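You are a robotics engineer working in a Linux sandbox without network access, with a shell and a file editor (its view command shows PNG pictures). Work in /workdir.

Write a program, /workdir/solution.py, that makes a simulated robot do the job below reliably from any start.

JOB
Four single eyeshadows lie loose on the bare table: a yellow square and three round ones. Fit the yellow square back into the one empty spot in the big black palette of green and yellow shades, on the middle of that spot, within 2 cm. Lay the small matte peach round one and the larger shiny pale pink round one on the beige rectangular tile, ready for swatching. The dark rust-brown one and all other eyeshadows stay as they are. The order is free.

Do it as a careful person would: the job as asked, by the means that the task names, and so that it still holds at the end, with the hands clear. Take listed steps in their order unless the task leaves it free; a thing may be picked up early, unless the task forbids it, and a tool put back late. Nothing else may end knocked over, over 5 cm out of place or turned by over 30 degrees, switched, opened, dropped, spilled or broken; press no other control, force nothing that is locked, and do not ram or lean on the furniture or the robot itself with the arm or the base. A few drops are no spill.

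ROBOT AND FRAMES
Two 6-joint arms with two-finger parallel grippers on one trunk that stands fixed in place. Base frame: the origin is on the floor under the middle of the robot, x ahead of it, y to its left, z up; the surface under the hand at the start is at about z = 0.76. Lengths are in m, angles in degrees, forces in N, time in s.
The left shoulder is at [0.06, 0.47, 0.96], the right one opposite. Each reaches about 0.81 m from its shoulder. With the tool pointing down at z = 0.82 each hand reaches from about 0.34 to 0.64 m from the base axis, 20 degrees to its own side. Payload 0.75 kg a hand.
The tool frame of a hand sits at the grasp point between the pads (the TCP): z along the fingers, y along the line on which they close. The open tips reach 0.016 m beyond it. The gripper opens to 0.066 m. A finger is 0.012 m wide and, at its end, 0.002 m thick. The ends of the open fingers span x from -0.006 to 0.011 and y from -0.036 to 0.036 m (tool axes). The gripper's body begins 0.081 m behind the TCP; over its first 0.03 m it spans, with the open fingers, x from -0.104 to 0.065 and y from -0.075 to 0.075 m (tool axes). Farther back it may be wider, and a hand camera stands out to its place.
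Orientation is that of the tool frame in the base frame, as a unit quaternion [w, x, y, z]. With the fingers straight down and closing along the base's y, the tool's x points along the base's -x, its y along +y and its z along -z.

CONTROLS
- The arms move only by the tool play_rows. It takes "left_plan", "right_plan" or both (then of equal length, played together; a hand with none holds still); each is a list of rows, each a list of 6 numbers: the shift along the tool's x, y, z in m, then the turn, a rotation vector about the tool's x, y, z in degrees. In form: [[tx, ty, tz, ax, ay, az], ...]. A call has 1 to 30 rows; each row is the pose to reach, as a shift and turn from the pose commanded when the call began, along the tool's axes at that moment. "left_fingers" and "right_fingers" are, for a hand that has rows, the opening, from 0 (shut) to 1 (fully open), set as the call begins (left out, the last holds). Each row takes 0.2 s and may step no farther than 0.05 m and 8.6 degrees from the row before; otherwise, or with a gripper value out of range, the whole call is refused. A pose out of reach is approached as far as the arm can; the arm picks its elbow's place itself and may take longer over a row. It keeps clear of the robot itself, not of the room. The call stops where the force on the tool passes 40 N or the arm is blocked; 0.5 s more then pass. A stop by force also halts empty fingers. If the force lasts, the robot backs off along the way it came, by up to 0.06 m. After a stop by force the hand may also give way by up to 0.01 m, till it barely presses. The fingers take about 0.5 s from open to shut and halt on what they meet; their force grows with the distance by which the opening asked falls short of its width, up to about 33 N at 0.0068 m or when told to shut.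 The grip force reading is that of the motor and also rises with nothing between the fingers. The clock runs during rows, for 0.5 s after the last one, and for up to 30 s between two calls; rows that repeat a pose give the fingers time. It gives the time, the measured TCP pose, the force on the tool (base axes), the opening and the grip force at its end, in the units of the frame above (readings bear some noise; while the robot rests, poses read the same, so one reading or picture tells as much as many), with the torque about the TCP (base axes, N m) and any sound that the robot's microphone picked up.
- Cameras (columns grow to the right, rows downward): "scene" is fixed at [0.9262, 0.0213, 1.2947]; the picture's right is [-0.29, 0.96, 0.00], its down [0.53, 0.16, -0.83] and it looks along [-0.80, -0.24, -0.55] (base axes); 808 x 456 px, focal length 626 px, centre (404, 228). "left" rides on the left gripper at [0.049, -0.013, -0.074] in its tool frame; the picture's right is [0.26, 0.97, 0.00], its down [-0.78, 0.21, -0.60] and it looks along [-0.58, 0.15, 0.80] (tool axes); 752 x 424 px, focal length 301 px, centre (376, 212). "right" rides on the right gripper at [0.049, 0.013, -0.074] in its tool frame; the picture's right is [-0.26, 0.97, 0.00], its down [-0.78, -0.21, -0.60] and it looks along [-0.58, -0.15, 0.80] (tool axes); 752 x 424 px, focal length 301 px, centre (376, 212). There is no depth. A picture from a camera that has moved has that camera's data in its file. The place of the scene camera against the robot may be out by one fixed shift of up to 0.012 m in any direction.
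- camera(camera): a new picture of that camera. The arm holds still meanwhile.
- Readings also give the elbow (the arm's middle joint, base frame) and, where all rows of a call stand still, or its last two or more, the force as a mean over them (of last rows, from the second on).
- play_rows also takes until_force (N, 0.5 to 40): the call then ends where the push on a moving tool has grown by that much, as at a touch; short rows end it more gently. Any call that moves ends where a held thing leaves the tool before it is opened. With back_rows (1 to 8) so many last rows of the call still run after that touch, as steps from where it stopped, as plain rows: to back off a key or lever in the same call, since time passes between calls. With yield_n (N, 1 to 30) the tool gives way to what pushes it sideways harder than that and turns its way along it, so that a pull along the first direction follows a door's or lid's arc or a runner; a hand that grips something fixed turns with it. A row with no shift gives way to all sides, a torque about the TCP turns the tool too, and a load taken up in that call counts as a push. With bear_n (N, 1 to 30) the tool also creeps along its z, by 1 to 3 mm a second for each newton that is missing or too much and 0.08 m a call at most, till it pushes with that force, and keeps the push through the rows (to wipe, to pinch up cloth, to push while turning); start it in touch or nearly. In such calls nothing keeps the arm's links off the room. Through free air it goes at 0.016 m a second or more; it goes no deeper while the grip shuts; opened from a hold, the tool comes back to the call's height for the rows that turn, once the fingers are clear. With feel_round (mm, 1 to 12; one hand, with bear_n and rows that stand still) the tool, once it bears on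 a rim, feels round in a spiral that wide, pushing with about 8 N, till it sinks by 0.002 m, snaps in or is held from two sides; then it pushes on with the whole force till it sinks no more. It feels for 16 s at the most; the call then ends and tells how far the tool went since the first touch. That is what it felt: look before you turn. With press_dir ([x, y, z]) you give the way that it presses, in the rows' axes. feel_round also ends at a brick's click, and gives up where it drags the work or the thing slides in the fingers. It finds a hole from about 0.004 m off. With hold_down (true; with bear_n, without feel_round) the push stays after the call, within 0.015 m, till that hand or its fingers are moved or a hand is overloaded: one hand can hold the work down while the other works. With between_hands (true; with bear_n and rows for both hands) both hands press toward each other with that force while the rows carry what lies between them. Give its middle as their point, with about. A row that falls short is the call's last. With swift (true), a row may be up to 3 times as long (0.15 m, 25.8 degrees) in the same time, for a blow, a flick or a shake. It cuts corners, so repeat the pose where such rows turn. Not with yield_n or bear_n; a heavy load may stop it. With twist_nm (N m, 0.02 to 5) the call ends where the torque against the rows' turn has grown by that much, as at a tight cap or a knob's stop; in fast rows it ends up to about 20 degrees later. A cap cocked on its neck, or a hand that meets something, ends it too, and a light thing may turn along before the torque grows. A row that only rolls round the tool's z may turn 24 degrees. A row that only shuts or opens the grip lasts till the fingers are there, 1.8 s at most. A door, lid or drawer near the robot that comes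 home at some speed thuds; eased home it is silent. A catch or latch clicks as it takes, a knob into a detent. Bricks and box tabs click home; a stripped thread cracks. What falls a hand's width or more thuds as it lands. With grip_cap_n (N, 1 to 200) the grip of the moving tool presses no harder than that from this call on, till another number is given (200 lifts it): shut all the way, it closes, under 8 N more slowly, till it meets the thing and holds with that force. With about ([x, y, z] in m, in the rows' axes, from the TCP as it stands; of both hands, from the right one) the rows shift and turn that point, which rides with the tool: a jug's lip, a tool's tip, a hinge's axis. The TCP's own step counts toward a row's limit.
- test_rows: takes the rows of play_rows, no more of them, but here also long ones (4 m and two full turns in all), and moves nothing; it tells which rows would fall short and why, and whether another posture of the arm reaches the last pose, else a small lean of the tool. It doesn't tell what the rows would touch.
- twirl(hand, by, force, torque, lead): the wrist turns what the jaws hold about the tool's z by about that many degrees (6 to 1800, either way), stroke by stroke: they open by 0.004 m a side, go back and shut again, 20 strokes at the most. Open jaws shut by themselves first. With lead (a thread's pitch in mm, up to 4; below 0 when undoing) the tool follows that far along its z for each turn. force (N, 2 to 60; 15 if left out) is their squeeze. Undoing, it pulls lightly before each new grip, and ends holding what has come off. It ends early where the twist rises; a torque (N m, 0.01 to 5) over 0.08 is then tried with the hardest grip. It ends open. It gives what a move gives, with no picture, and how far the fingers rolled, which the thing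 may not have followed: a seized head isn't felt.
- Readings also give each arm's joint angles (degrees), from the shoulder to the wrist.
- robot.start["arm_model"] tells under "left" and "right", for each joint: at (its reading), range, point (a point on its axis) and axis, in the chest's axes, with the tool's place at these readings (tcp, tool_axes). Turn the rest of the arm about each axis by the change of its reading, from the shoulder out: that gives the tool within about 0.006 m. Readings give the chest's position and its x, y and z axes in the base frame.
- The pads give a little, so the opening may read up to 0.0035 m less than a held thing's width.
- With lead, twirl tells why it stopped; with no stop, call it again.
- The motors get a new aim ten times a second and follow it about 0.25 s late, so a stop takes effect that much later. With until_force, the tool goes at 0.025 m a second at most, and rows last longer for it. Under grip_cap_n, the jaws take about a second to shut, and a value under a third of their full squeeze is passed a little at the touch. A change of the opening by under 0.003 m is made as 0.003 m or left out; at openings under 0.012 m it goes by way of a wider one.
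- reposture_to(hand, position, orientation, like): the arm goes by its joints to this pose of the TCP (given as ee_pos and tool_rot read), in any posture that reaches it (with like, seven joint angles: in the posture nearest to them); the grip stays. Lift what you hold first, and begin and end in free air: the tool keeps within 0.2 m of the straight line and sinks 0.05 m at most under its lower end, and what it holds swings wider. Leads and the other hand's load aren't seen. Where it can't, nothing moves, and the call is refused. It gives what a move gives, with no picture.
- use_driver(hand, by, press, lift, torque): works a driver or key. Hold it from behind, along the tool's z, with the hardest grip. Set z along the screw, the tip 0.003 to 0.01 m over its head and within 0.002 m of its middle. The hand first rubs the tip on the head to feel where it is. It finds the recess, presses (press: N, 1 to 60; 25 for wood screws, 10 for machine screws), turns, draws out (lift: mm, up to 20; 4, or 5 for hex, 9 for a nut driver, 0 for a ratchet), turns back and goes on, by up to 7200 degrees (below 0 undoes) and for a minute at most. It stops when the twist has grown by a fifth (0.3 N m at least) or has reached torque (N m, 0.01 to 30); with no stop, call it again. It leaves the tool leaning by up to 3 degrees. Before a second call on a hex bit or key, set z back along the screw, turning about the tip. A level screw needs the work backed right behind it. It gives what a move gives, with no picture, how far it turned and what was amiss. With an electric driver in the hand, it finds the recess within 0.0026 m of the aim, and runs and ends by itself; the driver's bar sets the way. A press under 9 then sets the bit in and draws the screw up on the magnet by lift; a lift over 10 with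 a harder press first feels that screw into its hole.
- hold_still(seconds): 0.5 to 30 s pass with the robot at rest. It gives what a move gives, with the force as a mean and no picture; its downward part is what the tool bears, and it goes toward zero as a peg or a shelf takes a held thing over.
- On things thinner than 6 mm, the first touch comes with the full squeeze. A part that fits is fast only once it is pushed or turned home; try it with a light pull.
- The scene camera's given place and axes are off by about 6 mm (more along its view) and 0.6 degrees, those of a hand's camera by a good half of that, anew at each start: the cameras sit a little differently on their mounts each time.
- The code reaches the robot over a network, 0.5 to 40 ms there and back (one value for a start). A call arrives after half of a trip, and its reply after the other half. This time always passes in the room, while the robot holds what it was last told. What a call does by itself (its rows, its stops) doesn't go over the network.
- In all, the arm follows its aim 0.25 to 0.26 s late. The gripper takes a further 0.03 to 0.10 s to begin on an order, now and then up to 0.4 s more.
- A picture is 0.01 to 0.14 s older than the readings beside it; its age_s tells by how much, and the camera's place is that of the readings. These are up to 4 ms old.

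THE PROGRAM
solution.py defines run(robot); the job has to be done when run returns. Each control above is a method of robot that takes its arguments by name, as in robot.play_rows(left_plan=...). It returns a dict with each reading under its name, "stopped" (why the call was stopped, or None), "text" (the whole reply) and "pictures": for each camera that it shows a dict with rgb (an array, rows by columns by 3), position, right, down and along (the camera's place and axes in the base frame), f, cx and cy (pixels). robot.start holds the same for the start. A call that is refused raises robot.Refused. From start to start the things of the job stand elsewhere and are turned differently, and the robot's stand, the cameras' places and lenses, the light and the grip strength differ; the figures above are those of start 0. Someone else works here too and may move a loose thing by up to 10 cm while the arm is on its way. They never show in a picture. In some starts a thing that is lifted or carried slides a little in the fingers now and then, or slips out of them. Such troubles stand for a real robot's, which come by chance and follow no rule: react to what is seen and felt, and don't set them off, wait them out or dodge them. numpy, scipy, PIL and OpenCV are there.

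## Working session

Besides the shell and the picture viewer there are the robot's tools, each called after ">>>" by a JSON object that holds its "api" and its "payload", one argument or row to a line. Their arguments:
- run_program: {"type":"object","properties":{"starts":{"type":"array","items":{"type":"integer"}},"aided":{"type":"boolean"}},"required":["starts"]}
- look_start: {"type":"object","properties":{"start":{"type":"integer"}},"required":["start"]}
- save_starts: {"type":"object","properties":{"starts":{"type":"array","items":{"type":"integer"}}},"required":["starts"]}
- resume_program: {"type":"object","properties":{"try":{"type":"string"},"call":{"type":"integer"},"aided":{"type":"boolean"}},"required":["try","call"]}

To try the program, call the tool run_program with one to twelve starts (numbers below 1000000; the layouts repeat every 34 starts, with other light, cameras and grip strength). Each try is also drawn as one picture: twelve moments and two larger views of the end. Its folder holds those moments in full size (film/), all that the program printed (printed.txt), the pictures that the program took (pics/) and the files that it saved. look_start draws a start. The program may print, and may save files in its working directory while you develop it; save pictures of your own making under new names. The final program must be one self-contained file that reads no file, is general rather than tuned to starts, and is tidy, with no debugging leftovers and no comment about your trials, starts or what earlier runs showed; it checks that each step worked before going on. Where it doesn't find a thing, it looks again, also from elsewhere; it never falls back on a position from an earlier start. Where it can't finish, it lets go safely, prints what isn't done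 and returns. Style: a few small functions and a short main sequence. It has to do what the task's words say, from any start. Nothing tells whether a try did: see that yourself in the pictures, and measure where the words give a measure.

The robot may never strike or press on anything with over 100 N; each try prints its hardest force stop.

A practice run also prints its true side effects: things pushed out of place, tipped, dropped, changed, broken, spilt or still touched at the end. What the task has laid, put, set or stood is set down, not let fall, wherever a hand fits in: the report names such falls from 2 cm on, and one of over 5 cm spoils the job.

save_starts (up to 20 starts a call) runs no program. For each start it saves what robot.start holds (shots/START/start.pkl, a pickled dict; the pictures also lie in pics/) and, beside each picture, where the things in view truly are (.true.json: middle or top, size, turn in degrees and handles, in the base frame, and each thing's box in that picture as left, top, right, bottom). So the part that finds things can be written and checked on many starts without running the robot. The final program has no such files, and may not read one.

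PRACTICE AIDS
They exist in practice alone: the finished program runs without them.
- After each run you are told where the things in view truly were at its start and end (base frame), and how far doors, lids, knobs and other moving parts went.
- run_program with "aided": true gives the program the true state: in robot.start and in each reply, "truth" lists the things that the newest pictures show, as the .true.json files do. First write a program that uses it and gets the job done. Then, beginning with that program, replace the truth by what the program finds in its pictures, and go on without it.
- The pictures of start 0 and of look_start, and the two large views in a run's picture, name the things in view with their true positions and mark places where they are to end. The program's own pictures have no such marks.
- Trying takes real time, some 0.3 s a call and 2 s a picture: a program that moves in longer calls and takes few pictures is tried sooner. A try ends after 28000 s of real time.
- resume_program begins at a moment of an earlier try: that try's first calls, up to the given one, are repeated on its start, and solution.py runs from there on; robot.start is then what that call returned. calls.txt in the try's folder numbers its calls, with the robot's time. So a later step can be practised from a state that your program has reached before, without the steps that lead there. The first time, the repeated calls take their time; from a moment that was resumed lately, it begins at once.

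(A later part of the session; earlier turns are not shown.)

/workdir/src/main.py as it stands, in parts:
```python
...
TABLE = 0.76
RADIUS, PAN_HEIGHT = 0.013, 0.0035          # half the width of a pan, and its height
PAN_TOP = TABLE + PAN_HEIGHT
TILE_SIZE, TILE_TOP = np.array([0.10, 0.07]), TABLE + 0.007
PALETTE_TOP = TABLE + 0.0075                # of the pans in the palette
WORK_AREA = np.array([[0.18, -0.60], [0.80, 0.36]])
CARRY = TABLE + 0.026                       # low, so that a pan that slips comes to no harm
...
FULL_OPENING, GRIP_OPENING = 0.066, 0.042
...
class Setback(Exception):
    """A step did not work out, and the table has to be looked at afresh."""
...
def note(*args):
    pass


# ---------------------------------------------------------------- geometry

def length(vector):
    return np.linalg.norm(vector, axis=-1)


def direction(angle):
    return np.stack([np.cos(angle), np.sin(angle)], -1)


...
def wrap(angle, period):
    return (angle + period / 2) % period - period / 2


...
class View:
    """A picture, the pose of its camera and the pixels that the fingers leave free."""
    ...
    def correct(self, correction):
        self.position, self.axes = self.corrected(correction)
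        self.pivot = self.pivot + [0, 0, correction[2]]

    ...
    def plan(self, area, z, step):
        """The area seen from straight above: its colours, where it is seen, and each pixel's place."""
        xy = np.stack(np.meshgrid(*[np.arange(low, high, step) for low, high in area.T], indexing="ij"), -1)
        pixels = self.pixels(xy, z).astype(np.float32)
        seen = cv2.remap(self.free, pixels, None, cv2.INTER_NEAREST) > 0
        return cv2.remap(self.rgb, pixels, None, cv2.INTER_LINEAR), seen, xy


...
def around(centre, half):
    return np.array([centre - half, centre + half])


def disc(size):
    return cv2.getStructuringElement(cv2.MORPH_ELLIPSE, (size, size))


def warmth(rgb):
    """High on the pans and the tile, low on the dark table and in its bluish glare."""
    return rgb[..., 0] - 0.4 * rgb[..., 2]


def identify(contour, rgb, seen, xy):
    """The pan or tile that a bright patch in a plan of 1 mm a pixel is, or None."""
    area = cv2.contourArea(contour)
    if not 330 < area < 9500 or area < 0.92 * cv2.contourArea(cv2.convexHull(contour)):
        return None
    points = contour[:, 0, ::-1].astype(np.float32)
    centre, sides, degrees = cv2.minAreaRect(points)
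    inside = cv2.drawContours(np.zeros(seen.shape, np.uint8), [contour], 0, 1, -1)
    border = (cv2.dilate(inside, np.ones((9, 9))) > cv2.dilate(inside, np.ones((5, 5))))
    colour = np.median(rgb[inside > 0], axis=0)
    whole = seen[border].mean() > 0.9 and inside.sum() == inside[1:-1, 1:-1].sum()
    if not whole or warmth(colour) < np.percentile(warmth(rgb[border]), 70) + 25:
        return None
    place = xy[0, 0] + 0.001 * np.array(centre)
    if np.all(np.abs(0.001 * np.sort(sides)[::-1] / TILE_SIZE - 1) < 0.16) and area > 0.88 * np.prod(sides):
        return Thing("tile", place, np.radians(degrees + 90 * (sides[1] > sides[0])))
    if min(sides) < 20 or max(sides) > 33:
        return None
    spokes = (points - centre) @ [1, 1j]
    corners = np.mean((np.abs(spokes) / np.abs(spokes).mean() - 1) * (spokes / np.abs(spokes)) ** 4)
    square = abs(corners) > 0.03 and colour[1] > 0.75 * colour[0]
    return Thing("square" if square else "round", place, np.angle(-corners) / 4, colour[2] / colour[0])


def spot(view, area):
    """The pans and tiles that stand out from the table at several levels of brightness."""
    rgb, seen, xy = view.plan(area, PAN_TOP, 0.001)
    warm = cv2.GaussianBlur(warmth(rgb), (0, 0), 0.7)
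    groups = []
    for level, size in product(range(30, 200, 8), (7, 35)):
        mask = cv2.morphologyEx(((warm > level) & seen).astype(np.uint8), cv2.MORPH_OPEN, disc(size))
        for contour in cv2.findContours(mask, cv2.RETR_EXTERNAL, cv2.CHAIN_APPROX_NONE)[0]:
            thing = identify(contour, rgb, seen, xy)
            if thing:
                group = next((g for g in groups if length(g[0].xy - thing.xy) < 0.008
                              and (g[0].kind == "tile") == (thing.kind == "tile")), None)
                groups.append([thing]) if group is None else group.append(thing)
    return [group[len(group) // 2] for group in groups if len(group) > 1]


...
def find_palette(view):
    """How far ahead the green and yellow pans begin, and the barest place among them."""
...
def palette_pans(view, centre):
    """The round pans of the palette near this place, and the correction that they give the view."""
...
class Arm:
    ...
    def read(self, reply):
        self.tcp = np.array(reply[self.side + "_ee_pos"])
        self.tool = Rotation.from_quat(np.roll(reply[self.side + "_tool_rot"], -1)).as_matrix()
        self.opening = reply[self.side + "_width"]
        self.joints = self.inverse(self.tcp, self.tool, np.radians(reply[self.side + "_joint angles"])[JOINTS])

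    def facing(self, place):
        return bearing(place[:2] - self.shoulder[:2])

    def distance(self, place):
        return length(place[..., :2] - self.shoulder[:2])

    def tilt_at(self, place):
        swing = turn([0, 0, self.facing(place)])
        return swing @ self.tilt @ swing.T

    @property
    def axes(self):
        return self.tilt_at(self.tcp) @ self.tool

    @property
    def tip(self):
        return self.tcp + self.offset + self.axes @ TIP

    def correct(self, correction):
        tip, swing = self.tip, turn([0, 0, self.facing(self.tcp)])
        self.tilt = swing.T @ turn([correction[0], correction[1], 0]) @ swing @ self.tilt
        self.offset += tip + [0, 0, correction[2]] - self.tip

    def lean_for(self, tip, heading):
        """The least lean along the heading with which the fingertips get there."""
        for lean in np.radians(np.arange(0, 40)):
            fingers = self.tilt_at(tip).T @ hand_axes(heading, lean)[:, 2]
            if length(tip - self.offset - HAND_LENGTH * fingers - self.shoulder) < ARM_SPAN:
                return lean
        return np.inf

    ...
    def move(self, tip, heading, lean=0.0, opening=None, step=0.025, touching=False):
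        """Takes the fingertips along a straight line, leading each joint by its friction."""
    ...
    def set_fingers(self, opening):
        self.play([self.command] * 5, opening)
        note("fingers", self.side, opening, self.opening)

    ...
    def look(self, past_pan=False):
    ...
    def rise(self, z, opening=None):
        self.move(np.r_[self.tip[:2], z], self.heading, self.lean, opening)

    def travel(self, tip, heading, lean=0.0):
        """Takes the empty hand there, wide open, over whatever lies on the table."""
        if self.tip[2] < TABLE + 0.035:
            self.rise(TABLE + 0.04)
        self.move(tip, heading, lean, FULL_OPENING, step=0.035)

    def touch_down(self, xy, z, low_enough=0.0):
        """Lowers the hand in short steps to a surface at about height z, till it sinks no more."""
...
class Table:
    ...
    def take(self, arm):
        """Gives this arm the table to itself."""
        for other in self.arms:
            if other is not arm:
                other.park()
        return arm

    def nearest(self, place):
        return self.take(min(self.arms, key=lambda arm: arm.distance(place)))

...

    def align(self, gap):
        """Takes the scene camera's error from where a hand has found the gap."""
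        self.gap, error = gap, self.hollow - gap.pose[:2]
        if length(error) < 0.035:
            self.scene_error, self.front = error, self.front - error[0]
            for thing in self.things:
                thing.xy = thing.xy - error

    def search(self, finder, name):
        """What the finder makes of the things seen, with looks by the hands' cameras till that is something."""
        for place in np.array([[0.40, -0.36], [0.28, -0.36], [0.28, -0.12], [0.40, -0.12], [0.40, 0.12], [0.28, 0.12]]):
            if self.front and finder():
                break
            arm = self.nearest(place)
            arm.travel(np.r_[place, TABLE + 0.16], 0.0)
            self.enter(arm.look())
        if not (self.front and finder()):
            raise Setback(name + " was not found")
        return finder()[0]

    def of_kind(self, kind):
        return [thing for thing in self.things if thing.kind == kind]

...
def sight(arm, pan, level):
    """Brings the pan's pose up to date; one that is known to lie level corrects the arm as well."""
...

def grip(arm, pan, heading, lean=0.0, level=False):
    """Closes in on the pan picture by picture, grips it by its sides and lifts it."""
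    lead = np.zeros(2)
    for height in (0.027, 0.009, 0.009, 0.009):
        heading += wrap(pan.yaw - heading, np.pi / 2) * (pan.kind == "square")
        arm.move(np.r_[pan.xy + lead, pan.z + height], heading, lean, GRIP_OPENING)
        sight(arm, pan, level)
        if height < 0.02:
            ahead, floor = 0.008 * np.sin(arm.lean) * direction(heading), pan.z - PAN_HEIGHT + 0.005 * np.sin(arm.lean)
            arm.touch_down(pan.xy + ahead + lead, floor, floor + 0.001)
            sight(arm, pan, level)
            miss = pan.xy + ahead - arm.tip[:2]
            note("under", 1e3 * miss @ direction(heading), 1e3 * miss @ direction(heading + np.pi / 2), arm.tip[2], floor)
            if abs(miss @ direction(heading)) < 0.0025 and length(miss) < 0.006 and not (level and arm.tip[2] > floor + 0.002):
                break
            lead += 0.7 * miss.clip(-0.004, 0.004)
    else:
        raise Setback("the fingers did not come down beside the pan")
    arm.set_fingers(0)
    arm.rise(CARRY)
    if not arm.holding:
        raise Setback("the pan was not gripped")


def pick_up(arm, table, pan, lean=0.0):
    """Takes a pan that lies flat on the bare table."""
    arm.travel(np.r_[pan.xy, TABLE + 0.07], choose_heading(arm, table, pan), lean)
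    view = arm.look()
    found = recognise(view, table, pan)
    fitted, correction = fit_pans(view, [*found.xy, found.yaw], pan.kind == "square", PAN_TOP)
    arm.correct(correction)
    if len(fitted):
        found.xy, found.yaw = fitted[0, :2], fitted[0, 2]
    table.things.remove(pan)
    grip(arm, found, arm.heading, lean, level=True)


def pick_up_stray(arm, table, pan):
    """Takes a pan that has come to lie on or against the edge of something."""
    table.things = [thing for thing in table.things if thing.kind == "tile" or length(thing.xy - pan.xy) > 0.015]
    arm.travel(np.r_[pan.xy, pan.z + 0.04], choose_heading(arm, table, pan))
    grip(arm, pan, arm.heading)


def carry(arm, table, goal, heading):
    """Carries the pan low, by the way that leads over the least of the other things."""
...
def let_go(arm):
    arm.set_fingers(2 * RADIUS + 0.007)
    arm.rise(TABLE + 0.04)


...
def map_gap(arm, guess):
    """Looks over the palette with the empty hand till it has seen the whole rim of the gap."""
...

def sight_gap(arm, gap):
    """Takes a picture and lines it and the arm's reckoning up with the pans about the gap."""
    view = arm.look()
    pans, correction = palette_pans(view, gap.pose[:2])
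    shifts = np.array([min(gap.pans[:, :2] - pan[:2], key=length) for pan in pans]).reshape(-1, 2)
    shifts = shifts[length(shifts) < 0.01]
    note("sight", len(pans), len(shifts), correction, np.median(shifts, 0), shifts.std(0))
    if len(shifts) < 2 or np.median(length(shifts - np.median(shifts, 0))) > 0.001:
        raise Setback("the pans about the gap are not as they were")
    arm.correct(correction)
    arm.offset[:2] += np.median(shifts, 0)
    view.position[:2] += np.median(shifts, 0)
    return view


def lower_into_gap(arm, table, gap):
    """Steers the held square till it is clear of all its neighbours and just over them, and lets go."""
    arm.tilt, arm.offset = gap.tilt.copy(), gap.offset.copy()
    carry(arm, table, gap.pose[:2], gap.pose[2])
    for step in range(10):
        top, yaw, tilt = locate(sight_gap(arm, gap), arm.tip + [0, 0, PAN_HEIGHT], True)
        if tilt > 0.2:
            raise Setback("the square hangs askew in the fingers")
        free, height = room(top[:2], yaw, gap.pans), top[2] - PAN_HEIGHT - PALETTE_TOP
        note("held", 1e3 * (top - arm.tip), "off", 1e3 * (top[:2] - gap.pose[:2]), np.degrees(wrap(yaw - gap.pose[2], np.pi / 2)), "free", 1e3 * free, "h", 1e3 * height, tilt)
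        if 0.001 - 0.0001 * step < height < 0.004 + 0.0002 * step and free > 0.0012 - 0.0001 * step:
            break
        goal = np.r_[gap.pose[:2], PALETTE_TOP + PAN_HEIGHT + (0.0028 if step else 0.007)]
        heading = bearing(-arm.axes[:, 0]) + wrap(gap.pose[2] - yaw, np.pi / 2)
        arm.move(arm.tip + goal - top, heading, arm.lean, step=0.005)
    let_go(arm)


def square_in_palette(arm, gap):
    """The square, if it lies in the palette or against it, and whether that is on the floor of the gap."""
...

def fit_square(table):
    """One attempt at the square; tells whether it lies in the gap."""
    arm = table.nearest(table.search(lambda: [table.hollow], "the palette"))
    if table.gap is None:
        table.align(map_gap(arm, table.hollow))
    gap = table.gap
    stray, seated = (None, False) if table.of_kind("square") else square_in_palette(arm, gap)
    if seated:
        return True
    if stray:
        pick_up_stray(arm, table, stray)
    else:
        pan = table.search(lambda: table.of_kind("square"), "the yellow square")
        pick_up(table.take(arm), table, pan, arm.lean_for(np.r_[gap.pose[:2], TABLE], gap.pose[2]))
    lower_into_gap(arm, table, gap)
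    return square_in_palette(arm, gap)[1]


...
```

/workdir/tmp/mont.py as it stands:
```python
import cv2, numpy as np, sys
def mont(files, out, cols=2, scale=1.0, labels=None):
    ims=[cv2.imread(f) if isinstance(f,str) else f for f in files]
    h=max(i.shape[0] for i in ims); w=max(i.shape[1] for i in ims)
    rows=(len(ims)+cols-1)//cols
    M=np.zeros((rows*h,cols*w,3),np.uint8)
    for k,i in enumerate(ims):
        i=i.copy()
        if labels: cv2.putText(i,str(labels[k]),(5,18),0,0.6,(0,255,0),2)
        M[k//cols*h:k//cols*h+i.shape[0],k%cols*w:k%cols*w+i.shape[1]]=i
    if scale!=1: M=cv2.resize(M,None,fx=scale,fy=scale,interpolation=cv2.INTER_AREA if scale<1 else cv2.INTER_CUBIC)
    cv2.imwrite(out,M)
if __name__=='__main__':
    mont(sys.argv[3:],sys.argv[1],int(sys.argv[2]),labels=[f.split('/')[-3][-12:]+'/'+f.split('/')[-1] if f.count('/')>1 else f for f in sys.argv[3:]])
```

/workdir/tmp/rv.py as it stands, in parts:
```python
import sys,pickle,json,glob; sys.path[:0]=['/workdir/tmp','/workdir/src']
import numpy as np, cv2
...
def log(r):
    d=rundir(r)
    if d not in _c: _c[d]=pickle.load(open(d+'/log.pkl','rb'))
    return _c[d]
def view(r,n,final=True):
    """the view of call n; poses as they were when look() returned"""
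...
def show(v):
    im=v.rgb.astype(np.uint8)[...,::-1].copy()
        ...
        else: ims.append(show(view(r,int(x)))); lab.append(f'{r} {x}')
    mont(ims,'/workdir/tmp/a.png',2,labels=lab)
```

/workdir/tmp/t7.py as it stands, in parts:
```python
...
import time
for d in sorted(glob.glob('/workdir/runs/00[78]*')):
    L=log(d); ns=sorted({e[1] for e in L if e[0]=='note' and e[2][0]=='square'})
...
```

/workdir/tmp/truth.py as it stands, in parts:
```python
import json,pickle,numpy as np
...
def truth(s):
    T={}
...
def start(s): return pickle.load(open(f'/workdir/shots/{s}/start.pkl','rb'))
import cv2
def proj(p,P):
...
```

```bash
cd /workdir && for s in 5 16; do echo == $s; awk '/INJECT square/{c++} c>=1 && $1<60 || (c>=1 && /truth  lemon/)' runs/009_start$s/log.txt | grep -v " look \| trace \|survey\|recognise\|candidate" | cut -c1-170 | head -56; done
```

```text
== 5
 20   31.6 INJECT square 0.0182
 20   31.6 SETBACK injected
 21   32.7 move right [ 0.5139 -0.1972  0.82  ] [-12.7948   0.    ] err [ 0.0613  0.34   -2.4617] w 0.0398 F [-0.8, -0.9, -7.8]
 22   36.5 move right [ 0.32 -0.62  0.98] [0. 0.] err [1.8702 2.9942 3.0433] w 0.0659 F [1.9, 1.6, -7.6]
 24   41.4 move right [ 0.5218 -0.1917  0.8075] [-3.  0.] err [-0.2363  1.3303 -2.7619] w 0.0659 F [-17.6, -12.3, 0.8]
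 25   41.4 sight 11 9 [ 0.0025 -0.0016 -0.0002] [-0.0007  0.0002] [0.0001 0.0001]
 25   41.4 fit [ 0.5133 -0.1962  0.7695] [[ 0.5137 -0.1962  1.3406]] [-0.0157 -0.0354  0.0007]
 25   41.4 seated [-18.1637  -4.5157] 79.8120 1.2560 0.0387
 26   43.6 move right [ 0.5136 -0.1962  0.8088] [-13.188   0.   ] err [ 0.6009  0.4754 -3.6269] w 0.0659 F [19.2, 12.4, -4.8]
 27   44.9 move right [ 0.5136 -0.1962  0.7958] [-13.188   0.   ] err [-0.2356 -0.3524 -1.9269] w 0.0458 F [4.2, 2.6, 3.8]
 28   44.9 fit [ 0.5136 -0.1962  0.7688] [[ 0.514  -0.1973  1.339 ]] [ 0.0056 -0.0207  0.0003]
 29   46.1 move right [ 0.514  -0.1973  0.7775] [-13.2786   0.    ] err [-0.2575  0.9457  0.3307] w 0.0419 F [3.1, 1.4, 4.7]
 30   46.1 fit [ 0.514  -0.1973  0.7685] [[ 0.5142 -0.1979  1.3402]] [ 0.0048 -0.0019  0.0003]
 31   47.9 move right [ 0.5142 -0.1979  0.7637] [-13.2786   0.    ] err [ 1.2787 -1.0382  2.178 ] w 0.0419 F [6.4, 4.6, 6.4]
           truth  lemon matte [0.512, -0.201, 0.769] -7.0
 32   49.0 move right [ 0.5142 -0.1979  0.7617] [-13.2786   0.    ] err [3.539  0.6226 3.9782] w 0.0419 F [-13.3, -8.6, 5.8]
 33   49.0 fit [ 0.5142 -0.1979  0.7682] [[ 0.514  -0.1979  1.3917]] [-0.0033  0.0012 -0.    ]
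 33   49.0 under -3.4091 -1.5184 0.7656 0.7647
           truth  lemon matte [0.512, -0.199, 0.769] -4.0
 34   50.2 move right [ 0.5115 -0.1984  0.7772] [-10.261   0.   ] err [-3.4458 -1.351  -0.9353] w 0.0419 F [17.4, 8.8, -6.9]
 35   50.2 fit [ 0.514  -0.1979  0.7682] [[ 0.5144 -0.197   1.4442]] [0.0023 0.0056 0.    ]
           truth  lemon matte [0.513, -0.201, 0.769] -2.0
 36   52.0 move right [ 0.5119 -0.1975  0.7636] [-10.261   0.   ] err [2.142  0.3007 2.5828] w 0.0419 F [-15.2, -8.7, 4.8]
 37   53.1 move right [ 0.5119 -0.1975  0.7616] [-10.261   0.   ] err [2.4404 1.7243 4.2839] w 0.0420 F [9.1, 5.0, 10.6]
 38   53.1 fit [ 0.5144 -0.197   0.7681] [[ 0.5153 -0.198   1.454 ]] [ 0.006  -0.0017  0.0003]
 38   53.1 under 1.3429 -2.0439 0.7659 0.7646
           truth  lemon matte [0.513, -0.199, 0.769] -6.0
 39   56.3 fingers right 0 0.0251 F [0.0, -1.9, 7.6]
           truth  lemon matte [0.513, -0.2, 0.789] -7.0
 40   57.5 move right [ 0.5139 -0.1956  0.786 ] [-10.261   0.   ] err [-0.4651 -1.6499 -0.271 ] w 0.0251 F [-1.5, 0.3, -8.0]
           truth  lemon matte [0.51, -0.196, 0.788] 10.0
 41   59.0 move right [ 0.5105 -0.1931  0.786 ] [6.76 0.  ] err [ 0.8906  0.8231 -1.1619] w 0.0251 F [20.2, 10.3, -4.6]
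           truth  lemon matte [0.511, -0.196, 0.769] 11.0
 42   60.9 fingers right 0.0400 0.0401 F [12.0, 5.0, -5.8]
 42   60.9 INJECT square 0.0213
 42   60.9 SETBACK injected
 43   62.1 move right [ 0.5109 -0.1917  0.82  ] [6.76 0.  ] err [-0.8558  0.2582  1.0381] w 0.0401 F [-1.5, -1.6, -7.7]
 44   65.8 move right [ 0.32 -0.62  0.98] [0. 0.] err [-0.2631  0.8348  3.0419] w 0.0660 F [0.9, 0.5, -8.0]
 46   70.5 move right [ 0.5218 -0.1917  0.8075] [-3.  0.] err [-1.3073  1.5267 -0.2617] w 0.0660 F [-17.8, -11.4, 0.5]
 47   70.5 sight 10 6 [0.003  0.0033 0.0001] [0.0007 0.0014] [0.002  0.0019]
 47   70.5 SETBACK the pans about the gap are not as they were
 48   72.0 move right [ 0.5205 -0.1902  0.82  ] [-3.  0.] err [ 1.1047 -0.5907 -3.361 ] w 0.0660 F [-0.9, 0.4, -8.2]
 49   75.8 move right [ 0.32 -0.62  0.98] [0. 0.] err [-0.6262  1.8002  2.1405] w 0.0660 F [0.7, 0.2, -9.1]
 51   80.6 move right [ 0.5218 -0.1917  0.8075] [-3.  0.] err [-2.54    0.8955 -0.9617] w 0.0660 F [-17.5, -11.6, 1.1]
 52   80.6 sight 10 6 [0.0026 0.0047 0.0005] [0.0006 0.0013] [0.002  0.0019]
 52   80.6 SETBACK the pans about the gap are not as they were
 53   82.1 move right [ 0.5193 -0.1908  0.82  ] [-3.  0.] err [-1.1952  0.3023 -2.3618] w 0.0660 F [1.9, 1.3, -7.2]
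 54   85.9 move right [ 0.32 -0.62  0.98] [0. 0.] err [-1.8593  0.836   2.8403] w 0.0660 F [1.0, 0.1, -8.3]
 56   90.6 move right [ 0.5218 -0.1917  0.8075] [-3.  0.] err [-1.3389  0.6344 -0.8612] w 0.0660 F [-17.3, -10.1, 1.8]
 57   90.6 sight 9 5 [ 0.0039  0.0046 -0.0001] [0.0002 0.0004] [0.0019 0.0019]
 57   90.6 SETBACK the pans about the gap are not as they were
 58   92.1 move right [ 0.5205 -0.1911  0.82  ] [-3.  0.] err [-0.1332  0.6943 -1.862 ] w 0.0660 F [10.3, 7.1, -6.3]
 59   95.8 move right [ 0.32 -0.62  0.98] [0. 0.] err [2.042  1.1997 0.24  ] w 0.0660 F [1.6, 0.1, -8.9]
== 16
 19   33.2 INJECT square 0.0216
 19   33.2 SETBACK injected
 20   34.4 move right [ 0.5096 -0.2983  0.82  ] [-1.3339  0.    ] err [-1.6398  0.162  -1.7567] w 0.0400 F [-1.2, -1.4, -9.1]
 21   37.5 move right [ 0.32 -0.62  0.98] [0. 0.] err [1.5299 1.2841 0.445 ] w 0.0660 F [1.0, 0.6, -9.6]
 23   42.0 move right [ 0.5241 -0.2942  0.8075] [1. 0.] err [ 0.3184  0.0136 -3.7568] w 0.0660 F [-18.9, -8.1, 1.6]
 24   42.0 sight 11 11 [ 0.0016 -0.0011  0.0004] [-0.0005 -0.    ] [0. 0.]
 24   42.0 fit [ 0.5116 -0.2982  0.7695] [[ 0.5117 -0.2982 -0.017 ]] [-0.021  -0.0385  0.0003]
 24   42.0 seated [-22.3461  -3.9373] -1.9713 1.7337 0.0439
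 25   43.8 move right [ 0.5117 -0.2982  0.8092] [-0.9713  0.    ] err [ 0.5133  0.8729 -1.8354] w 0.0660 F [18.5, 7.1, -4.8]
 26   44.9 move right [ 0.5117 -0.2982  0.7962] [-0.9713  0.    ] err [ 0.3404  0.5033 -2.5355] w 0.0470 F [-4.1, -0.7, 2.4]
 27   44.9 fit [ 0.5117 -0.2982  0.7692] [[ 0.5113 -0.2979 -0.0156]] [-0.0078 -0.0216  0.0002]
 28   46.0 move right [ 0.5113 -0.2979  0.778 ] [-0.8961  0.    ] err [ 0.0181 -0.3874 -0.1476] w 0.0430 F [2.7, 1.4, 5.0]
 29   46.0 fit [ 0.5113 -0.2979  0.769 ] [[ 0.5112 -0.2978 -0.0172]] [-0.0056 -0.0081 -0.0004]
           truth  lemon matte [0.508, -0.297, 0.769] 88.0
 30   47.8 move right [ 0.5112 -0.2978  0.7649] [-0.8961  0.    ] err [-0.8509 -0.5379  1.2861] w 0.0430 F [-6.8, -3.4, 5.7]
 31   47.8 fit [ 0.5112 -0.2978  0.7694] [[ 0.5112 -0.2965  0.0025]] [-0.0104 -0.0027  0.0005]
 31   47.8 under 0.7842 1.8802 0.7662 0.7659
           truth  lemon matte [0.511, -0.298, 0.769] 89.0
 32   50.6 fingers right 0 0.0250 F [-3.3, -0.9, 5.7]
           truth  lemon matte [0.51, -0.298, 0.79] 89.0
 33   51.5 move right [ 0.5114 -0.2976  0.786 ] [-0.8961  0.    ] err [-0.596   0.0687  1.0981] w 0.0250 F [-2.3, 0.4, -8.2]
           truth  lemon matte [0.508, -0.299, 0.789] 98.0
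 34   52.8 move right [ 0.5091 -0.2984  0.786 ] [8.9511 0.    ] err [-0.0063  0.0514 -0.1565] w 0.0250 F [9.5, 4.5, -6.5]
           truth  lemon matte [0.508, -0.299, 0.769] 99.0
 35   54.5 fingers right 0.0400 0.0400 F [15.7, 6.7, -5.1]
 35   54.5 INJECT square 0.0250
 35   54.5 SETBACK injected
 36   55.6 move right [ 0.509  -0.2986  0.82  ] [8.9511 0.    ] err [-0.7125 -0.3015  0.7434] w 0.0400 F [-1.3, -1.5, -9.4]
 37   58.8 move right [ 0.32 -0.62  0.98] [0. 0.] err [1.0626 0.884  1.4454] w 0.0660 F [1.1, 0.9, -9.4]
 39   63.3 move right [ 0.5241 -0.2942  0.8075] [1. 0.] err [-2.012  -1.6144  0.3442] w 0.0660 F [-17.1, -7.4, 0.6]
 40   63.3 sight 11 9 [ 0.0001  0.0026 -0.0005] [-0.0014 -0.0028] [0.0012 0.0039]
 40   63.3 SETBACK the pans about the gap are not as they were
 41   64.9 move right [ 0.5221 -0.2958  0.82  ] [1. 0.] err [-1.3988 -1.4035 -1.5566] w 0.0660 F [18.2, 6.9, -5.8]
 42   68.1 move right [ 0.32 -0.62  0.98] [0. 0.] err [-0.5725  0.3193  2.6459] w 0.0660 F [0.7, -0.1, -8.4]
 44   72.7 move right [ 0.5241 -0.2942  0.8075] [1. 0.] err [-1.3496  2.1494 -3.8566] w 0.0660 F [-16.4, -8.0, 1.8]
 45   72.7 sight 12 9 [-0.0018  0.0052 -0.0001] [-0.0011 -0.0028] [0.0012 0.0039]
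 45   72.7 SETBACK the pans about the gap are not as they were
 46   74.6 move right [ 0.5227 -0.2921  0.82  ] [1. 0.] err [-0.3001  0.0999 -2.7566] w 0.0660 F [1.0, -0.2, -8.4]
 47   77.7 move right [ 0.32 -0.62  0.98] [0. 0.] err [1.5624 1.0523 5.3451] w 0.0660 F [1.9, 0.0, -9.4]
 49   82.2 move right [ 0.5241 -0.2942  0.8075] [1. 0.] err [-1.9171  0.3499 -1.4566] w 0.0660 F [-17.5, -7.7, 1.4]
 50   82.2 sight 12 9 [-0.0009  0.0045 -0.0006] [-0.0012 -0.0029] [0.0012 0.0039]
 50   82.2 SETBACK the pans about the gap are not as they were
 51   83.9 move right [ 0.5222 -0.2939  0.82  ] [1. 0.] err [-0.5283  0.4988 -2.9562] w 0.0660 F [-0.9, -0.3, -9.2]
 52   87.0 move right [ 0.32 -0.62  0.98] [0. 0.] err [-1.2064  2.9201  1.4453] w 0.0660 F [1.5, -0.2, -9.5]
 54   91.6 move right [ 0.5241 -0.2942  0.8075] [1. 0.] err [-1.7801  1.0854 -2.956 ] w 0.0660 F [-16.6, -7.2, 1.2]
 55   91.6 sight 12 9 [-0.0017  0.0059 -0.0006] [-0.0012 -0.003 ] [0.0012 0.0039]
 55   91.6 SETBACK the pans about the gap are not as they were
 56   93.4 move right [ 0.5223 -0.2931  0.82  ] [1. 0.] err [ 0.5309  0.5284 -3.1569] w 0.0660 F [3.7, 1.5, -9.4]
 57   96.5 move right [ 0.32 -0.62  0.98] [0. 0.] err [1.331  0.6561 2.2442] w 0.0660 F [1.4, 0.9, -8.9]
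 59  101.0 move right [ 0.5241 -0.2942  0.8075] [1. 0.] err [ 0.921  -3.2494 -1.1565] w 0.0660 F [-18.4, -7.9, 1.2]
```

```bash
cd /workdir && python - <<'E'
import sys,json,glob,collections
T={}
for f in glob.glob('/workdir/shots/*/pics/*.true.json'):
    for t in json.load(open(f))['things']:
        if 'eyeshadow' in t['name'] and 'centre' in t and t['centre'][2]<0.768: T[(t['name'],tuple(t['size']),tuple(t.get('foot_top_z',[])))]=1
for k in sorted(T): print(k)
E
for s in 5 29; do echo == $s; awk '/INJECT round/{c++} c>=1' runs/009_start$s/log.txt | grep  " INJECT \| circle \| under \|SETBACK\|truth\| fit " | cut -c1-140 | head -48; done
```

```text
('round chartreuse shimmer eyeshadow', (0.026, 0.026, 0.004), (0.764, 0.768))
('round dusty ice mint satin eyeshadow', (0.026, 0.026, 0.004), (0.764, 0.768))
('round dusty rust matte eyeshadow', (0.026, 0.026, 0.004), (0.76, 0.763))
('round fern green satin eyeshadow', (0.026, 0.026, 0.004), (0.764, 0.768))
('round jade satin eyeshadow', (0.026, 0.026, 0.004), (0.764, 0.768))
('round khaki glitter eyeshadow', (0.026, 0.026, 0.004), (0.764, 0.768))
('round leaf green satin eyeshadow', (0.026, 0.026, 0.004), (0.764, 0.768))
('round mustard satin eyeshadow', (0.026, 0.026, 0.004), (0.764, 0.768))
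('round olive metallic eyeshadow', (0.026, 0.026, 0.004), (0.764, 0.768))
('round olive satin eyeshadow', (0.026, 0.026, 0.004), (0.764, 0.768))
('round olive shimmer eyeshadow', (0.026, 0.026, 0.004), (0.764, 0.768))
('round peach matte eyeshadow', (0.026, 0.026, 0.004), (0.76, 0.763))
('round salmon metallic eyeshadow', (0.026, 0.026, 0.004), (0.76, 0.763))
('square fern green matte eyeshadow', (0.026, 0.026, 0.004), (0.764, 0.768))
('square light lemon matte eyeshadow', (0.026, 0.026, 0.004), (0.76, 0.763))
('square moss matte eyeshadow', (0.026, 0.026, 0.004), (0.764, 0.768))
== 5
 90  148.5 INJECT round -0.0029
 90  148.5 SETBACK injected
106  176.3 SETBACK the tile was not found
121  202.9 SETBACK the tile was not found
136  229.6 SETBACK the tile was not found
151  256.3 SETBACK the tile was not found
166  283.2 SETBACK the tile was not found
181  310.0 SETBACK the tile was not found
196  336.8 SETBACK the tile was not found
211  363.5 SETBACK the tile was not found
226  390.0 SETBACK the tile was not found
241  416.5 SETBACK the tile was not found
256  442.9 SETBACK the tile was not found
== 29
198  257.9 INJECT round -0.0045
198  257.9 SETBACK injected
203  267.5 circle [ 0.3925 -0.1941] 0.0113 192.19238 0.5772211
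206  271.4 fit [ 0.3925 -0.1941  0.769 ] [[ 0.3902 -0.1949  0.    ]] [-0.1437  0.0429 -0.0003]
208  272.5 fit [ 0.3902 -0.1949  0.7691] [[ 0.3901 -0.1948  0.    ]] [-0.0897  0.0658  0.0006]
210  274.3 fit [ 0.3902 -0.1948  0.7686] [[ 0.3903 -0.1947  0.    ]] [-0.2315  0.0589  0.0003]
210  274.3 under 0.4874 0.1309 0.7634 0.7651
           truth mon metallic [0.39, -0.194, 0.765] 95.0
           truth mon metallic [0.39, -0.194, 0.788] 95.0
           truth mon metallic [0.461, -0.113, 0.787] 51.0
           truth mon metallic [0.464, -0.11, 0.762] 69.0
214  282.4 INJECT round 0.0110
214  282.4 SETBACK injected
219  292.4 circle [ 0.462  -0.1132] 0.0097 161.49219 0.63951916
222  296.5 fit [ 0.462  -0.1132  0.769 ] [[ 0.4671 -0.1139  0.    ]] [-0.0194 -0.0187  0.0031]
224  297.6 fit [ 0.467  -0.1139  0.7657] [[ 0.4675 -0.1139  0.    ]] [-0.0197 -0.0103  0.0009]
226  299.4 fit [ 0.4675 -0.1139  0.7648] [[ 0.4673 -0.1139  0.    ]] [-0.0129 -0.0063  0.0003]
226  299.4 under -0.9551 -0.9161 0.7611 0.7613
           truth mon metallic [0.465, -0.108, 0.762] 68.0
           truth swatch tile [0.409, -0.135, 0.763] -10.0
           truth mon metallic [0.464, -0.11, 0.782] 68.0
           truth mon metallic [0.412, -0.115, 0.786] 116.0
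           truth mon metallic [0.412, -0.117, 0.779] 117.0
           truth mon metallic [0.414, -0.116, 0.769] 116.0
           truth swatch tile [0.408, -0.134, 0.763] -10.0
           truth mon metallic [0.413, -0.115, 0.769] 117.0
           truth swatch tile [0.406, -0.135, 0.763] -10.0
           truth mon metallic [0.411, -0.116, 0.769] 117.0
241  321.3 circle [ 0.4123 -0.1165] -0.0308 182.32422 0.5929084
245  325.0 fit [0.3124 0.0321 0.7635] [[0.3125 0.032  0.    ]] [ 0.0027 -0.01   -0.0003]
247  326.1 fit [0.3125 0.032  0.7635] [[0.312  0.0318 0.    ]] [-0.004   0.0037  0.0001]
249  327.9 fit [0.312  0.0318 0.7635] [[0.3121 0.032  0.    ]] [-0.0118  0.0046  0.0001]
249  327.9 under 2.6829 1.6426 0.7601 0.7600
251  329.1 fit [0.3121 0.032  0.7635] [[0.3119 0.0316 0.    ]] [-0.003   0.0011 -0.0001]
253  330.6 fit [0.3119 0.0316 0.7635] [[0.3124 0.0319 0.    ]] [ 0.0009 -0.0105 -0.    ]
253  330.6 under -0.8140 -0.5590 0.7599 0.7600
           truth  peach matte [0.311, 0.033, 0.762] 115.0
           truth  peach matte [0.31, 0.032, 0.785] 115.0
           truth  peach matte [0.452, -0.081, 0.793] 97.0
           truth  peach matte [0.453, -0.076, 0.762] 103.0
257  338.5 INJECT round 0.0102
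257  338.5 SETBACK injected
262  348.6 circle [ 0.4498 -0.0831] 0.0116 220.79492 0.75328845
262  348.6 circle [ 0.4123 -0.1196] -0.0299 182.95117 0.58948874
265  351.0 fit [ 0.4498 -0.0831  0.769 ] [[ 0.4549 -0.0785  0.    ]] [ 0.023  -0.0101  0.0057]
267  352.1 fit [ 0.4549 -0.0786  0.7631] [[ 0.4549 -0.078   0.    ]] [0.0166 0.0039 0.0003]
270  355.0 fit [ 0.455  -0.078   0.7628] [[ 0.455  -0.0779  0.    ]] [ 0.0136  0.0121 -0.    ]
270  355.0 under -1.5383 0.4996 0.7591 0.7593
```

```bash
cd /workdir && python - <<'E'
import sys; sys.path[:0]=['/workdir/tmp','/workdir/src']
from rv import *
for d in sorted(glob.glob('/workdir/runs/00[78]*')):
    L=log(d); out=[]
    for e in L:
        if e[0]=='note' and e[2][0]=='held':
            cam=next(c for c in L if c[0]=='camera' and c[1]==e[1])
            t=[t for t in cam[3]['truth'] if 'light lemon matte' in t['name']]
            if t: out.append((round(e[2][8],1), round(1e3*(t[0]['centre'][2]+0.00175-(PALETTE_TOP+PAN_HEIGHT))-e[2][8],1)))
    print(d[-10:],np.mean([o[1] for o in out]).round(2),[(float(a),float(b)) for a,b in out])
v=view('009_start5',92); b=show(v)
rgb,seen,xy=v.plan(around(np.array([0.37,0.06]),0.1),PAN_TOP,0.001)
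cv2.imwrite('tmp/a.png',cv2.resize(np.hstack([rgb[...,::-1],np.repeat(warmth(rgb)[...,None],3,2)]).clip(0,255).astype(np.uint8),None,fx=3,fy=3))
print(spot(v,WORK_AREA)[:0], [x for x in spot(v,around(np.array([0.37,0.06]),0.1))])
E
grep survey runs/009_start5/log.txt | sed -n 8,12p | cut -c1-250
```

```text
007_start0 1.05 [(18.7, 1.1), (3.7, 1.0)]
007_start1 0.93 [(14.1, 1.7), (3.7, 0.0), (2.6, 1.1)]
007_start3 0.64 [(14.0, 0.8), (3.3, 0.4), (2.1, 0.6), (1.6, 0.2), (1.5, 1.2)]
007_start7 0.9 [(17.6, 2.2), (7.8, 1.0), (3.3, 0.4), (2.8, 0.9), (1.5, 0.2), (2.3, 0.5), (2.6, 1.1)]
008_start1 0.57 [(14.9, 0.9), (5.2, 0.5), (1.4, 0.3)]
08_start11 1.8 [(19.0, 1.8)]
08_start12 1.1 [(17.8, 1.9), (6.7, 1.1), (1.4, 0.3)]
08_start14 0.73 [(18.5, 1.3), (7.6, 1.2), (2.1, -0.3)]
08_start22 0.5 [(16.9, 0.9), (7.2, 0.5), (1.7, 0.1)]
008_start5 0.68 [(17.4, 1.3), (4.8, 1.0), (0.6, 0.2), (0.6, 1.1), (1.2, 0.5), (2.2, 0.6), (2.5, 0.2), (2.3, 0.5)]
 70  116.0 survey view 0.4938 [ 0.516 -0.204] [round(0.4415,-0.1600,-21,0.54) round(0.3080,-0.1005,4,0.30) tile(0.3766,0.0766,106,1.00) round(0.4030,0.2035,2,0.69)]
 75  125.9 survey view 0.4938 [ 0.516 -0.204] [round(0.4415,-0.1600,-21,0.54) round(0.3080,-0.1005,4,0.30) tile(0.3766,0.0765,106,1.00) round(0.4030,0.2035,2,0.69)]
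 93  154.4 survey view 0.4938 [ 0.516 -0.204] [round(0.3080,-0.1005,4,0.30) round(0.4030,0.2035,2,0.69)]
 95  157.8 survey view 0.4938 [ 0.516 -0.204] [round(0.3080,-0.1005,4,0.30) round(0.4030,0.2035,2,0.69)]
 97  160.0 survey view 0.4938 [ 0.516 -0.204] [round(0.3080,-0.1005,4,0.30) round(0.4030,0.2035,2,0.69)]Traceback (most recent call last):
  File "<stdin>", line 11, in <module>
  File "/workdir/tmp/rv.py", line 16, in view
    e=next(e for e in L if e[0]=='camera' and e[1]==n); cam=e[2]['camera']
StopIteration
```

View /workdir/tmp/a.png

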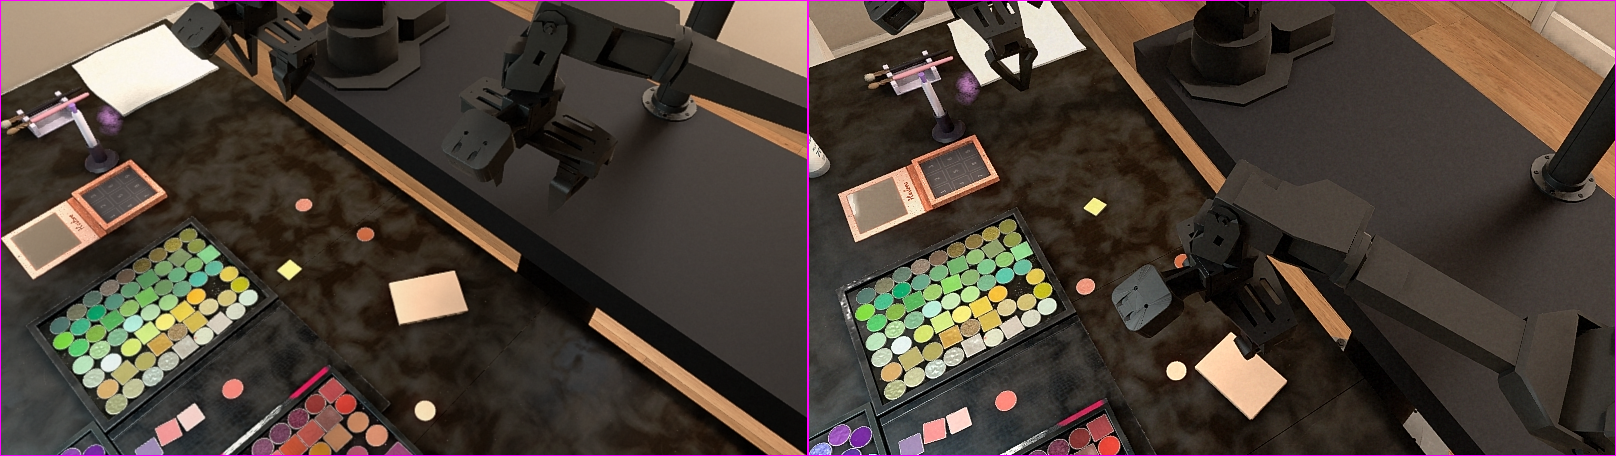

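```bash
cd /workdir && python - <<'E'
import sys; sys.path[:0]=['/workdir/tmp','/workdir/src']
from rv import *
v=view('009_start5',93); b=show(v)
rgb,seen,xy=v.plan(around(np.array([0.37,0.06]),0.1),PAN_TOP,0.001)
cv2.imwrite('tmp/a.png',cv2.resize(np.hstack([rgb[...,::-1],np.repeat(warmth(rgb)[...,None],3,2)]).clip(0,255).astype(np.uint8),None,fx=3,fy=3))
warm=cv2.GaussianBlur(warmth(rgb),(0,0),0.7)
for level in range(30,200,16):
  for size in (7,35):
    mask = cv2.morphologyEx(((warm > level) & seen).astype(np.uint8), cv2.MORPH_OPEN, disc(size))
    for c in cv2.findContours(mask, cv2.RETR_EXTERNAL, cv2.CHAIN_APPROX_NONE)[0]:
        a=cv2.contourArea(c)
        if a>2000: s=cv2.minAreaRect(c)[1]; print(level,size,a,round(a/cv2.contourArea(cv2.convexHull(c)),2),np.round(s),round(a/np.prod(s),2))
E
```

```text
30 7 9032.5 0.45 [105. 199.] 0.43
30 7 12355.5 0.79 [123. 169.] 0.59
30 35 2390.5 0.88 [88. 43.] 0.63
30 35 7849.5 0.97 [ 85. 107.] 0.86
46 7 7966.5 0.95 [ 87. 105.] 0.87
46 35 7624.5 0.97 [ 83. 105.] 0.88
62 7 7813.0 0.94 [ 86. 104.] 0.88
62 35 7467.0 0.97 [ 82. 104.] 0.88
78 7 7662.0 0.95 [ 85. 104.] 0.87
78 35 7327.0 0.97 [ 81. 103.] 0.87
94 7 7501.0 0.94 [ 84. 103.] 0.87
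94 35 7156.5 0.97 [ 80. 103.] 0.87
110 7 7364.0 0.94 [ 82. 102.] 0.87
110 35 6760.5 0.96 [ 73. 103.] 0.91
126 7 7223.5 0.94 [ 81. 102.] 0.87
126 35 6294.5 0.92 [ 71. 102.] 0.87
142 7 6830.0 0.92 [ 79. 101.] 0.85
142 35 6123.5 0.91 [ 70. 101.] 0.86
158 7 6132.0 0.89 [ 70. 100.] 0.88
158 35 5580.0 0.9 [ 69. 100.] 0.81
174 7 4532.0 0.88 [68. 99.] 0.67
174 35 4064.5 0.93 [57. 99.] 0.73
```

View /workdir/tmp/a.png

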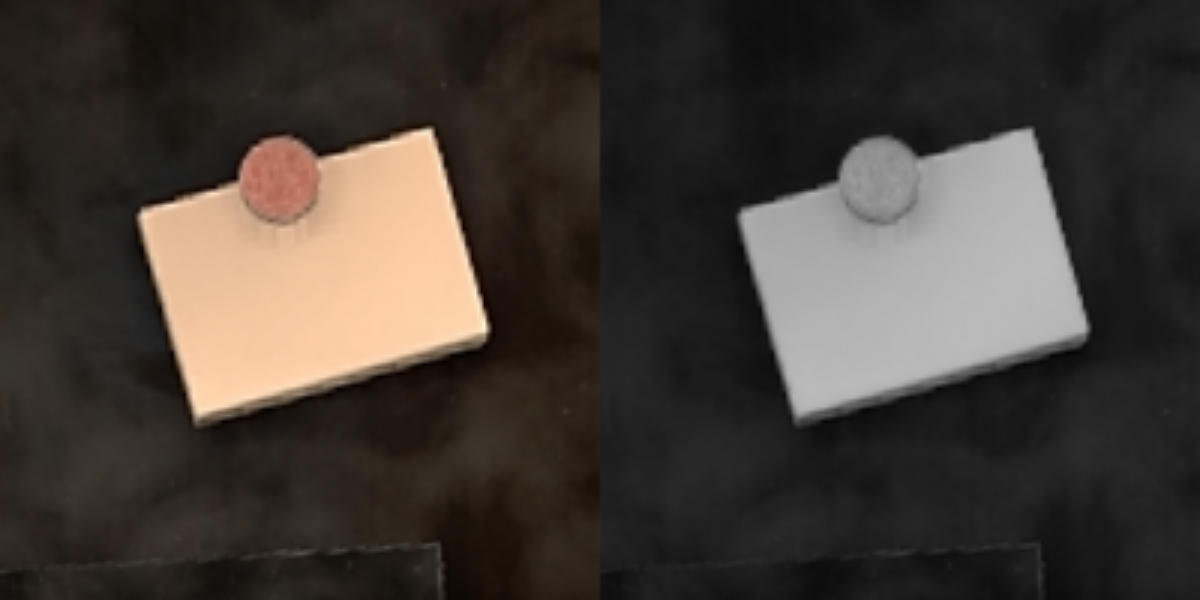

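```bash
cd /workdir && python - <<'E'
s=open('src/main.py').read()
def rep(a,b,n=1):
    global s
    assert s.count(a)==n,(a,s.count(a))
    s=s.replace(a,b)
def between(a,b,new):
    global s
    i=s.index(a); j=s.index(b,i)
    s=s[:i]+new+s[j:]
rep('''area < 0.92 * cv2.contourArea''','''area < 0.9 * cv2.contourArea''')
rep('''/ TILE_SIZE - 1) < 0.16) and area > 0.88 * np.prod(sides):''','''/ TILE_SIZE - 1) < 0.22) and area > 0.8 * np.prod(sides):''')
rep('''            if thing:
                group''','''            if thing and (thing.kind == "tile") == (size > 7):
                group''')
rep('''    @property
    def holding(self):''','''    def hover(self, tip):
        """Creeps down to this place, which is just over things that must not be touched."""
        self.move(tip + [0, 0, 0.002], self.heading, self.lean, step=0.004)
        for _ in range(5):
            if abs(self.tip[2] - tip[2]) > 0.0005:
                self.move(np.r_[self.tip[:2], tip[2]], self.heading, self.lean, touching=True)

    @property
    def holding(self):''')
between('def grip(arm','def pick_up(arm','''def grip(arm, pan, heading, lean=0.0, level=False):
    """Closes in on the pan picture by picture, grips it by its sides and lifts it.

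    Beside a level pan the fingertips go down to the table; beside any other they touch nothing.
    """
    lead = np.zeros(2)
    for height in (0.027, 0.009, 0.009, 0.009):
        heading += wrap(pan.yaw - heading, np.pi / 2) * (pan.kind == "square")
        arm.move(np.r_[pan.xy + lead, pan.z + height], heading, lean, GRIP_OPENING)
        sight(arm, pan, level)
        if height > 0.02:
            continue
        ahead, floor = 0.008 * np.sin(arm.lean) * direction(heading), pan.z - PAN_HEIGHT + 0.005 * np.sin(arm.lean)
        if level:
            arm.touch_down(pan.xy + ahead + lead, floor, floor + 0.001)
        else:
            arm.hover(np.r_[pan.xy + ahead + lead, floor + 0.0018])
        sight(arm, pan, level)
        miss = pan.xy + ahead - arm.tip[:2]
        note("under", 1e3 * miss @ direction(heading), 1e3 * miss @ direction(heading + np.pi / 2), arm.tip[2], floor, pan.z)
        if abs(miss @ direction(heading)) < 0.0025 and length(miss) < 0.006 and not (level and arm.tip[2] > floor + 0.002):
            break
        lead += 0.7 * miss.clip(-0.004, 0.004)
    else:
        raise Setback("the fingers did not come down beside the pan")
    arm.set_fingers(0)
    arm.rise(CARRY)
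    if not arm.holding:
        raise Setback("the pan was not gripped")


''')
between('    def align(self, gap):','    def search(','''    def align(self, gap):
        """Takes the scene camera's error from where a hand has found the gap."""
        self.gap, change = gap, self.hollow - gap.pose[:2]
        if length(change) < 0.035:
            self.scene_error, self.front, self.hollow = self.scene_error + change, self.front - change[0], gap.pose[:2]
            for thing in self.things:
                thing.xy = thing.xy - change

''')
between('def sight_gap(','def lower_into_gap(','''def sight_gap(arm, gap):
    """Takes a picture and lines it and the arm's reckoning up with the pans about the gap."""
    view = arm.look()
    pans, correction = palette_pans(view, gap.pose[:2])
    shifts = np.array([min(gap.pans[:, :2] - pan[:2], key=length) for pan in pans]).reshape(-1, 2)
    agreed = max((shifts[length(shifts - shift) < 0.001] for shift in shifts if length(shift) < 0.01), key=len, default=[])
    note("sight", len(pans), len(agreed), correction, np.median(agreed, 0), np.std(agreed, 0))
    if len(agreed) < 2:
        raise Setback("the pans about the gap are not as they were")
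    arm.correct(correction)
    arm.offset[:2] += np.median(agreed, 0)
    view.position[:2] += np.median(agreed, 0)
    return view


''')
between('def fit_square(','# ------','''def nudge(arm, gap, square):
    """Pushes in a square that rests on a neighbour, by closing the fingers about the gap to its width."""
    headings = gap.pose[2] + np.array([0, np.pi / 2 * np.sign(arm.facing(gap.pose) - gap.pose[2])])
    heading = min(headings, key=lambda angle: abs((square.xy - gap.pose[:2]) @ direction(angle)))
    arm.travel(np.r_[gap.pose[:2], PALETTE_TOP + 0.04], heading)
    for height in (0.02, 0.008):
        arm.move(np.r_[gap.pose[:2], PALETTE_TOP + height], heading, opening=0.056)
        sight_gap(arm, gap)
    arm.hover(np.r_[gap.pose[:2], PALETTE_TOP + 0.001])
    arm.set_fingers(2 * RADIUS + 0.001)
    let_go(arm)


def fit_square(table):
    """One attempt at the square; tells whether it lies in the gap."""
    arm = table.nearest(table.search(lambda: [table.hollow], "the palette"))
    if table.gap is None or table.of_kind("square"):
        table.align(map_gap(arm, table.hollow))
    gap = table.gap
    stray, seated = (None, False) if table.of_kind("square") else square_in_palette(arm, gap)
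    if seated:
        return True
    if stray is None:
        pan = table.search(lambda: table.of_kind("square"), "the yellow square")
        pick_up(table.take(arm), table, pan, arm.lean_for(np.r_[gap.pose[:2], TABLE], gap.pose[2]))
        lower_into_gap(arm, table, gap)
    elif length(stray.xy - gap.pose[:2]) < 0.011 and stray.z < PALETTE_TOP + 0.001:
        nudge(arm, gap, stray)
    else:
        pick_up_stray(arm, table, stray)
        lower_into_gap(arm, table, gap)
    return square_in_palette(arm, gap)[1]


''')
open('src/main.py','w').write(s)
E
cat > src/inject.py <<'E'

# ======== test harness: lets go of the pan at an awkward place, to exercise the re-grip
_rng = np.random.default_rng()
_left = {"square": 4, "round": 0}
_lower, _lay = lower_into_gap, lay_on_tile
def lower_into_gap(arm, table, gap):
    if _left["square"]:
        _left["square"] -= 1
        arm.tilt, arm.offset = gap.tilt.copy(), gap.offset.copy()
        back = _rng.uniform(0.015, 0.072)
        off = [-back, _rng.uniform(-0.012, 0.012)] if _left["square"] else _rng.uniform(0.003, 0.009) * direction(_rng.uniform(0, 6.28))
        carry(arm, table, gap.pose[:2] + off, gap.pose[2] + _rng.uniform(-0.3, 0.3) * (1 if _left["square"] else 0.3))
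        arm.set_fingers(0.04); note("INJECT square", np.array(off))
        raise Setback("injected")
    _lower(arm, table, gap)
_persist = persist
def persist(step, table, attempts): return _persist(step, table, attempts + 4) if step is fit_square else True
E
cat src/main.py src/debug.py src/inject.py > solution.py; python -c "import solution"; python - <<'E'
import sys,time; sys.path[:0]=['/workdir/tmp','/workdir/src']
from rv import *
from truth import *
for s in range(40):
    st=start(s); T,_=truth(s); v=View(st['pictures']['scene']); t=time.time()
    f=find_palette(v); th=[x for x in spot(v,WORK_AREA) if x.xy[0]<f[0]]
    k=sorted(x.kind for x in th); n=sum(T[q] is not None for q in ('yellow','peach','pink','rust','tile'))
    if len(k)!=5: print(s,k,n)
print(spot(view('009_start5',93),around(np.array([0.37,0.06]),0.1)))
E
```

```text
7 ['round', 'round', 'square'] 4
28 ['round', 'round', 'square', 'tile'] 5
[Thing(kind='tile', xy=array([0.3577, 0.0633]), yaw=np.float64(1.8490959782731478), paleness=1.0, z=0.7635)]
```

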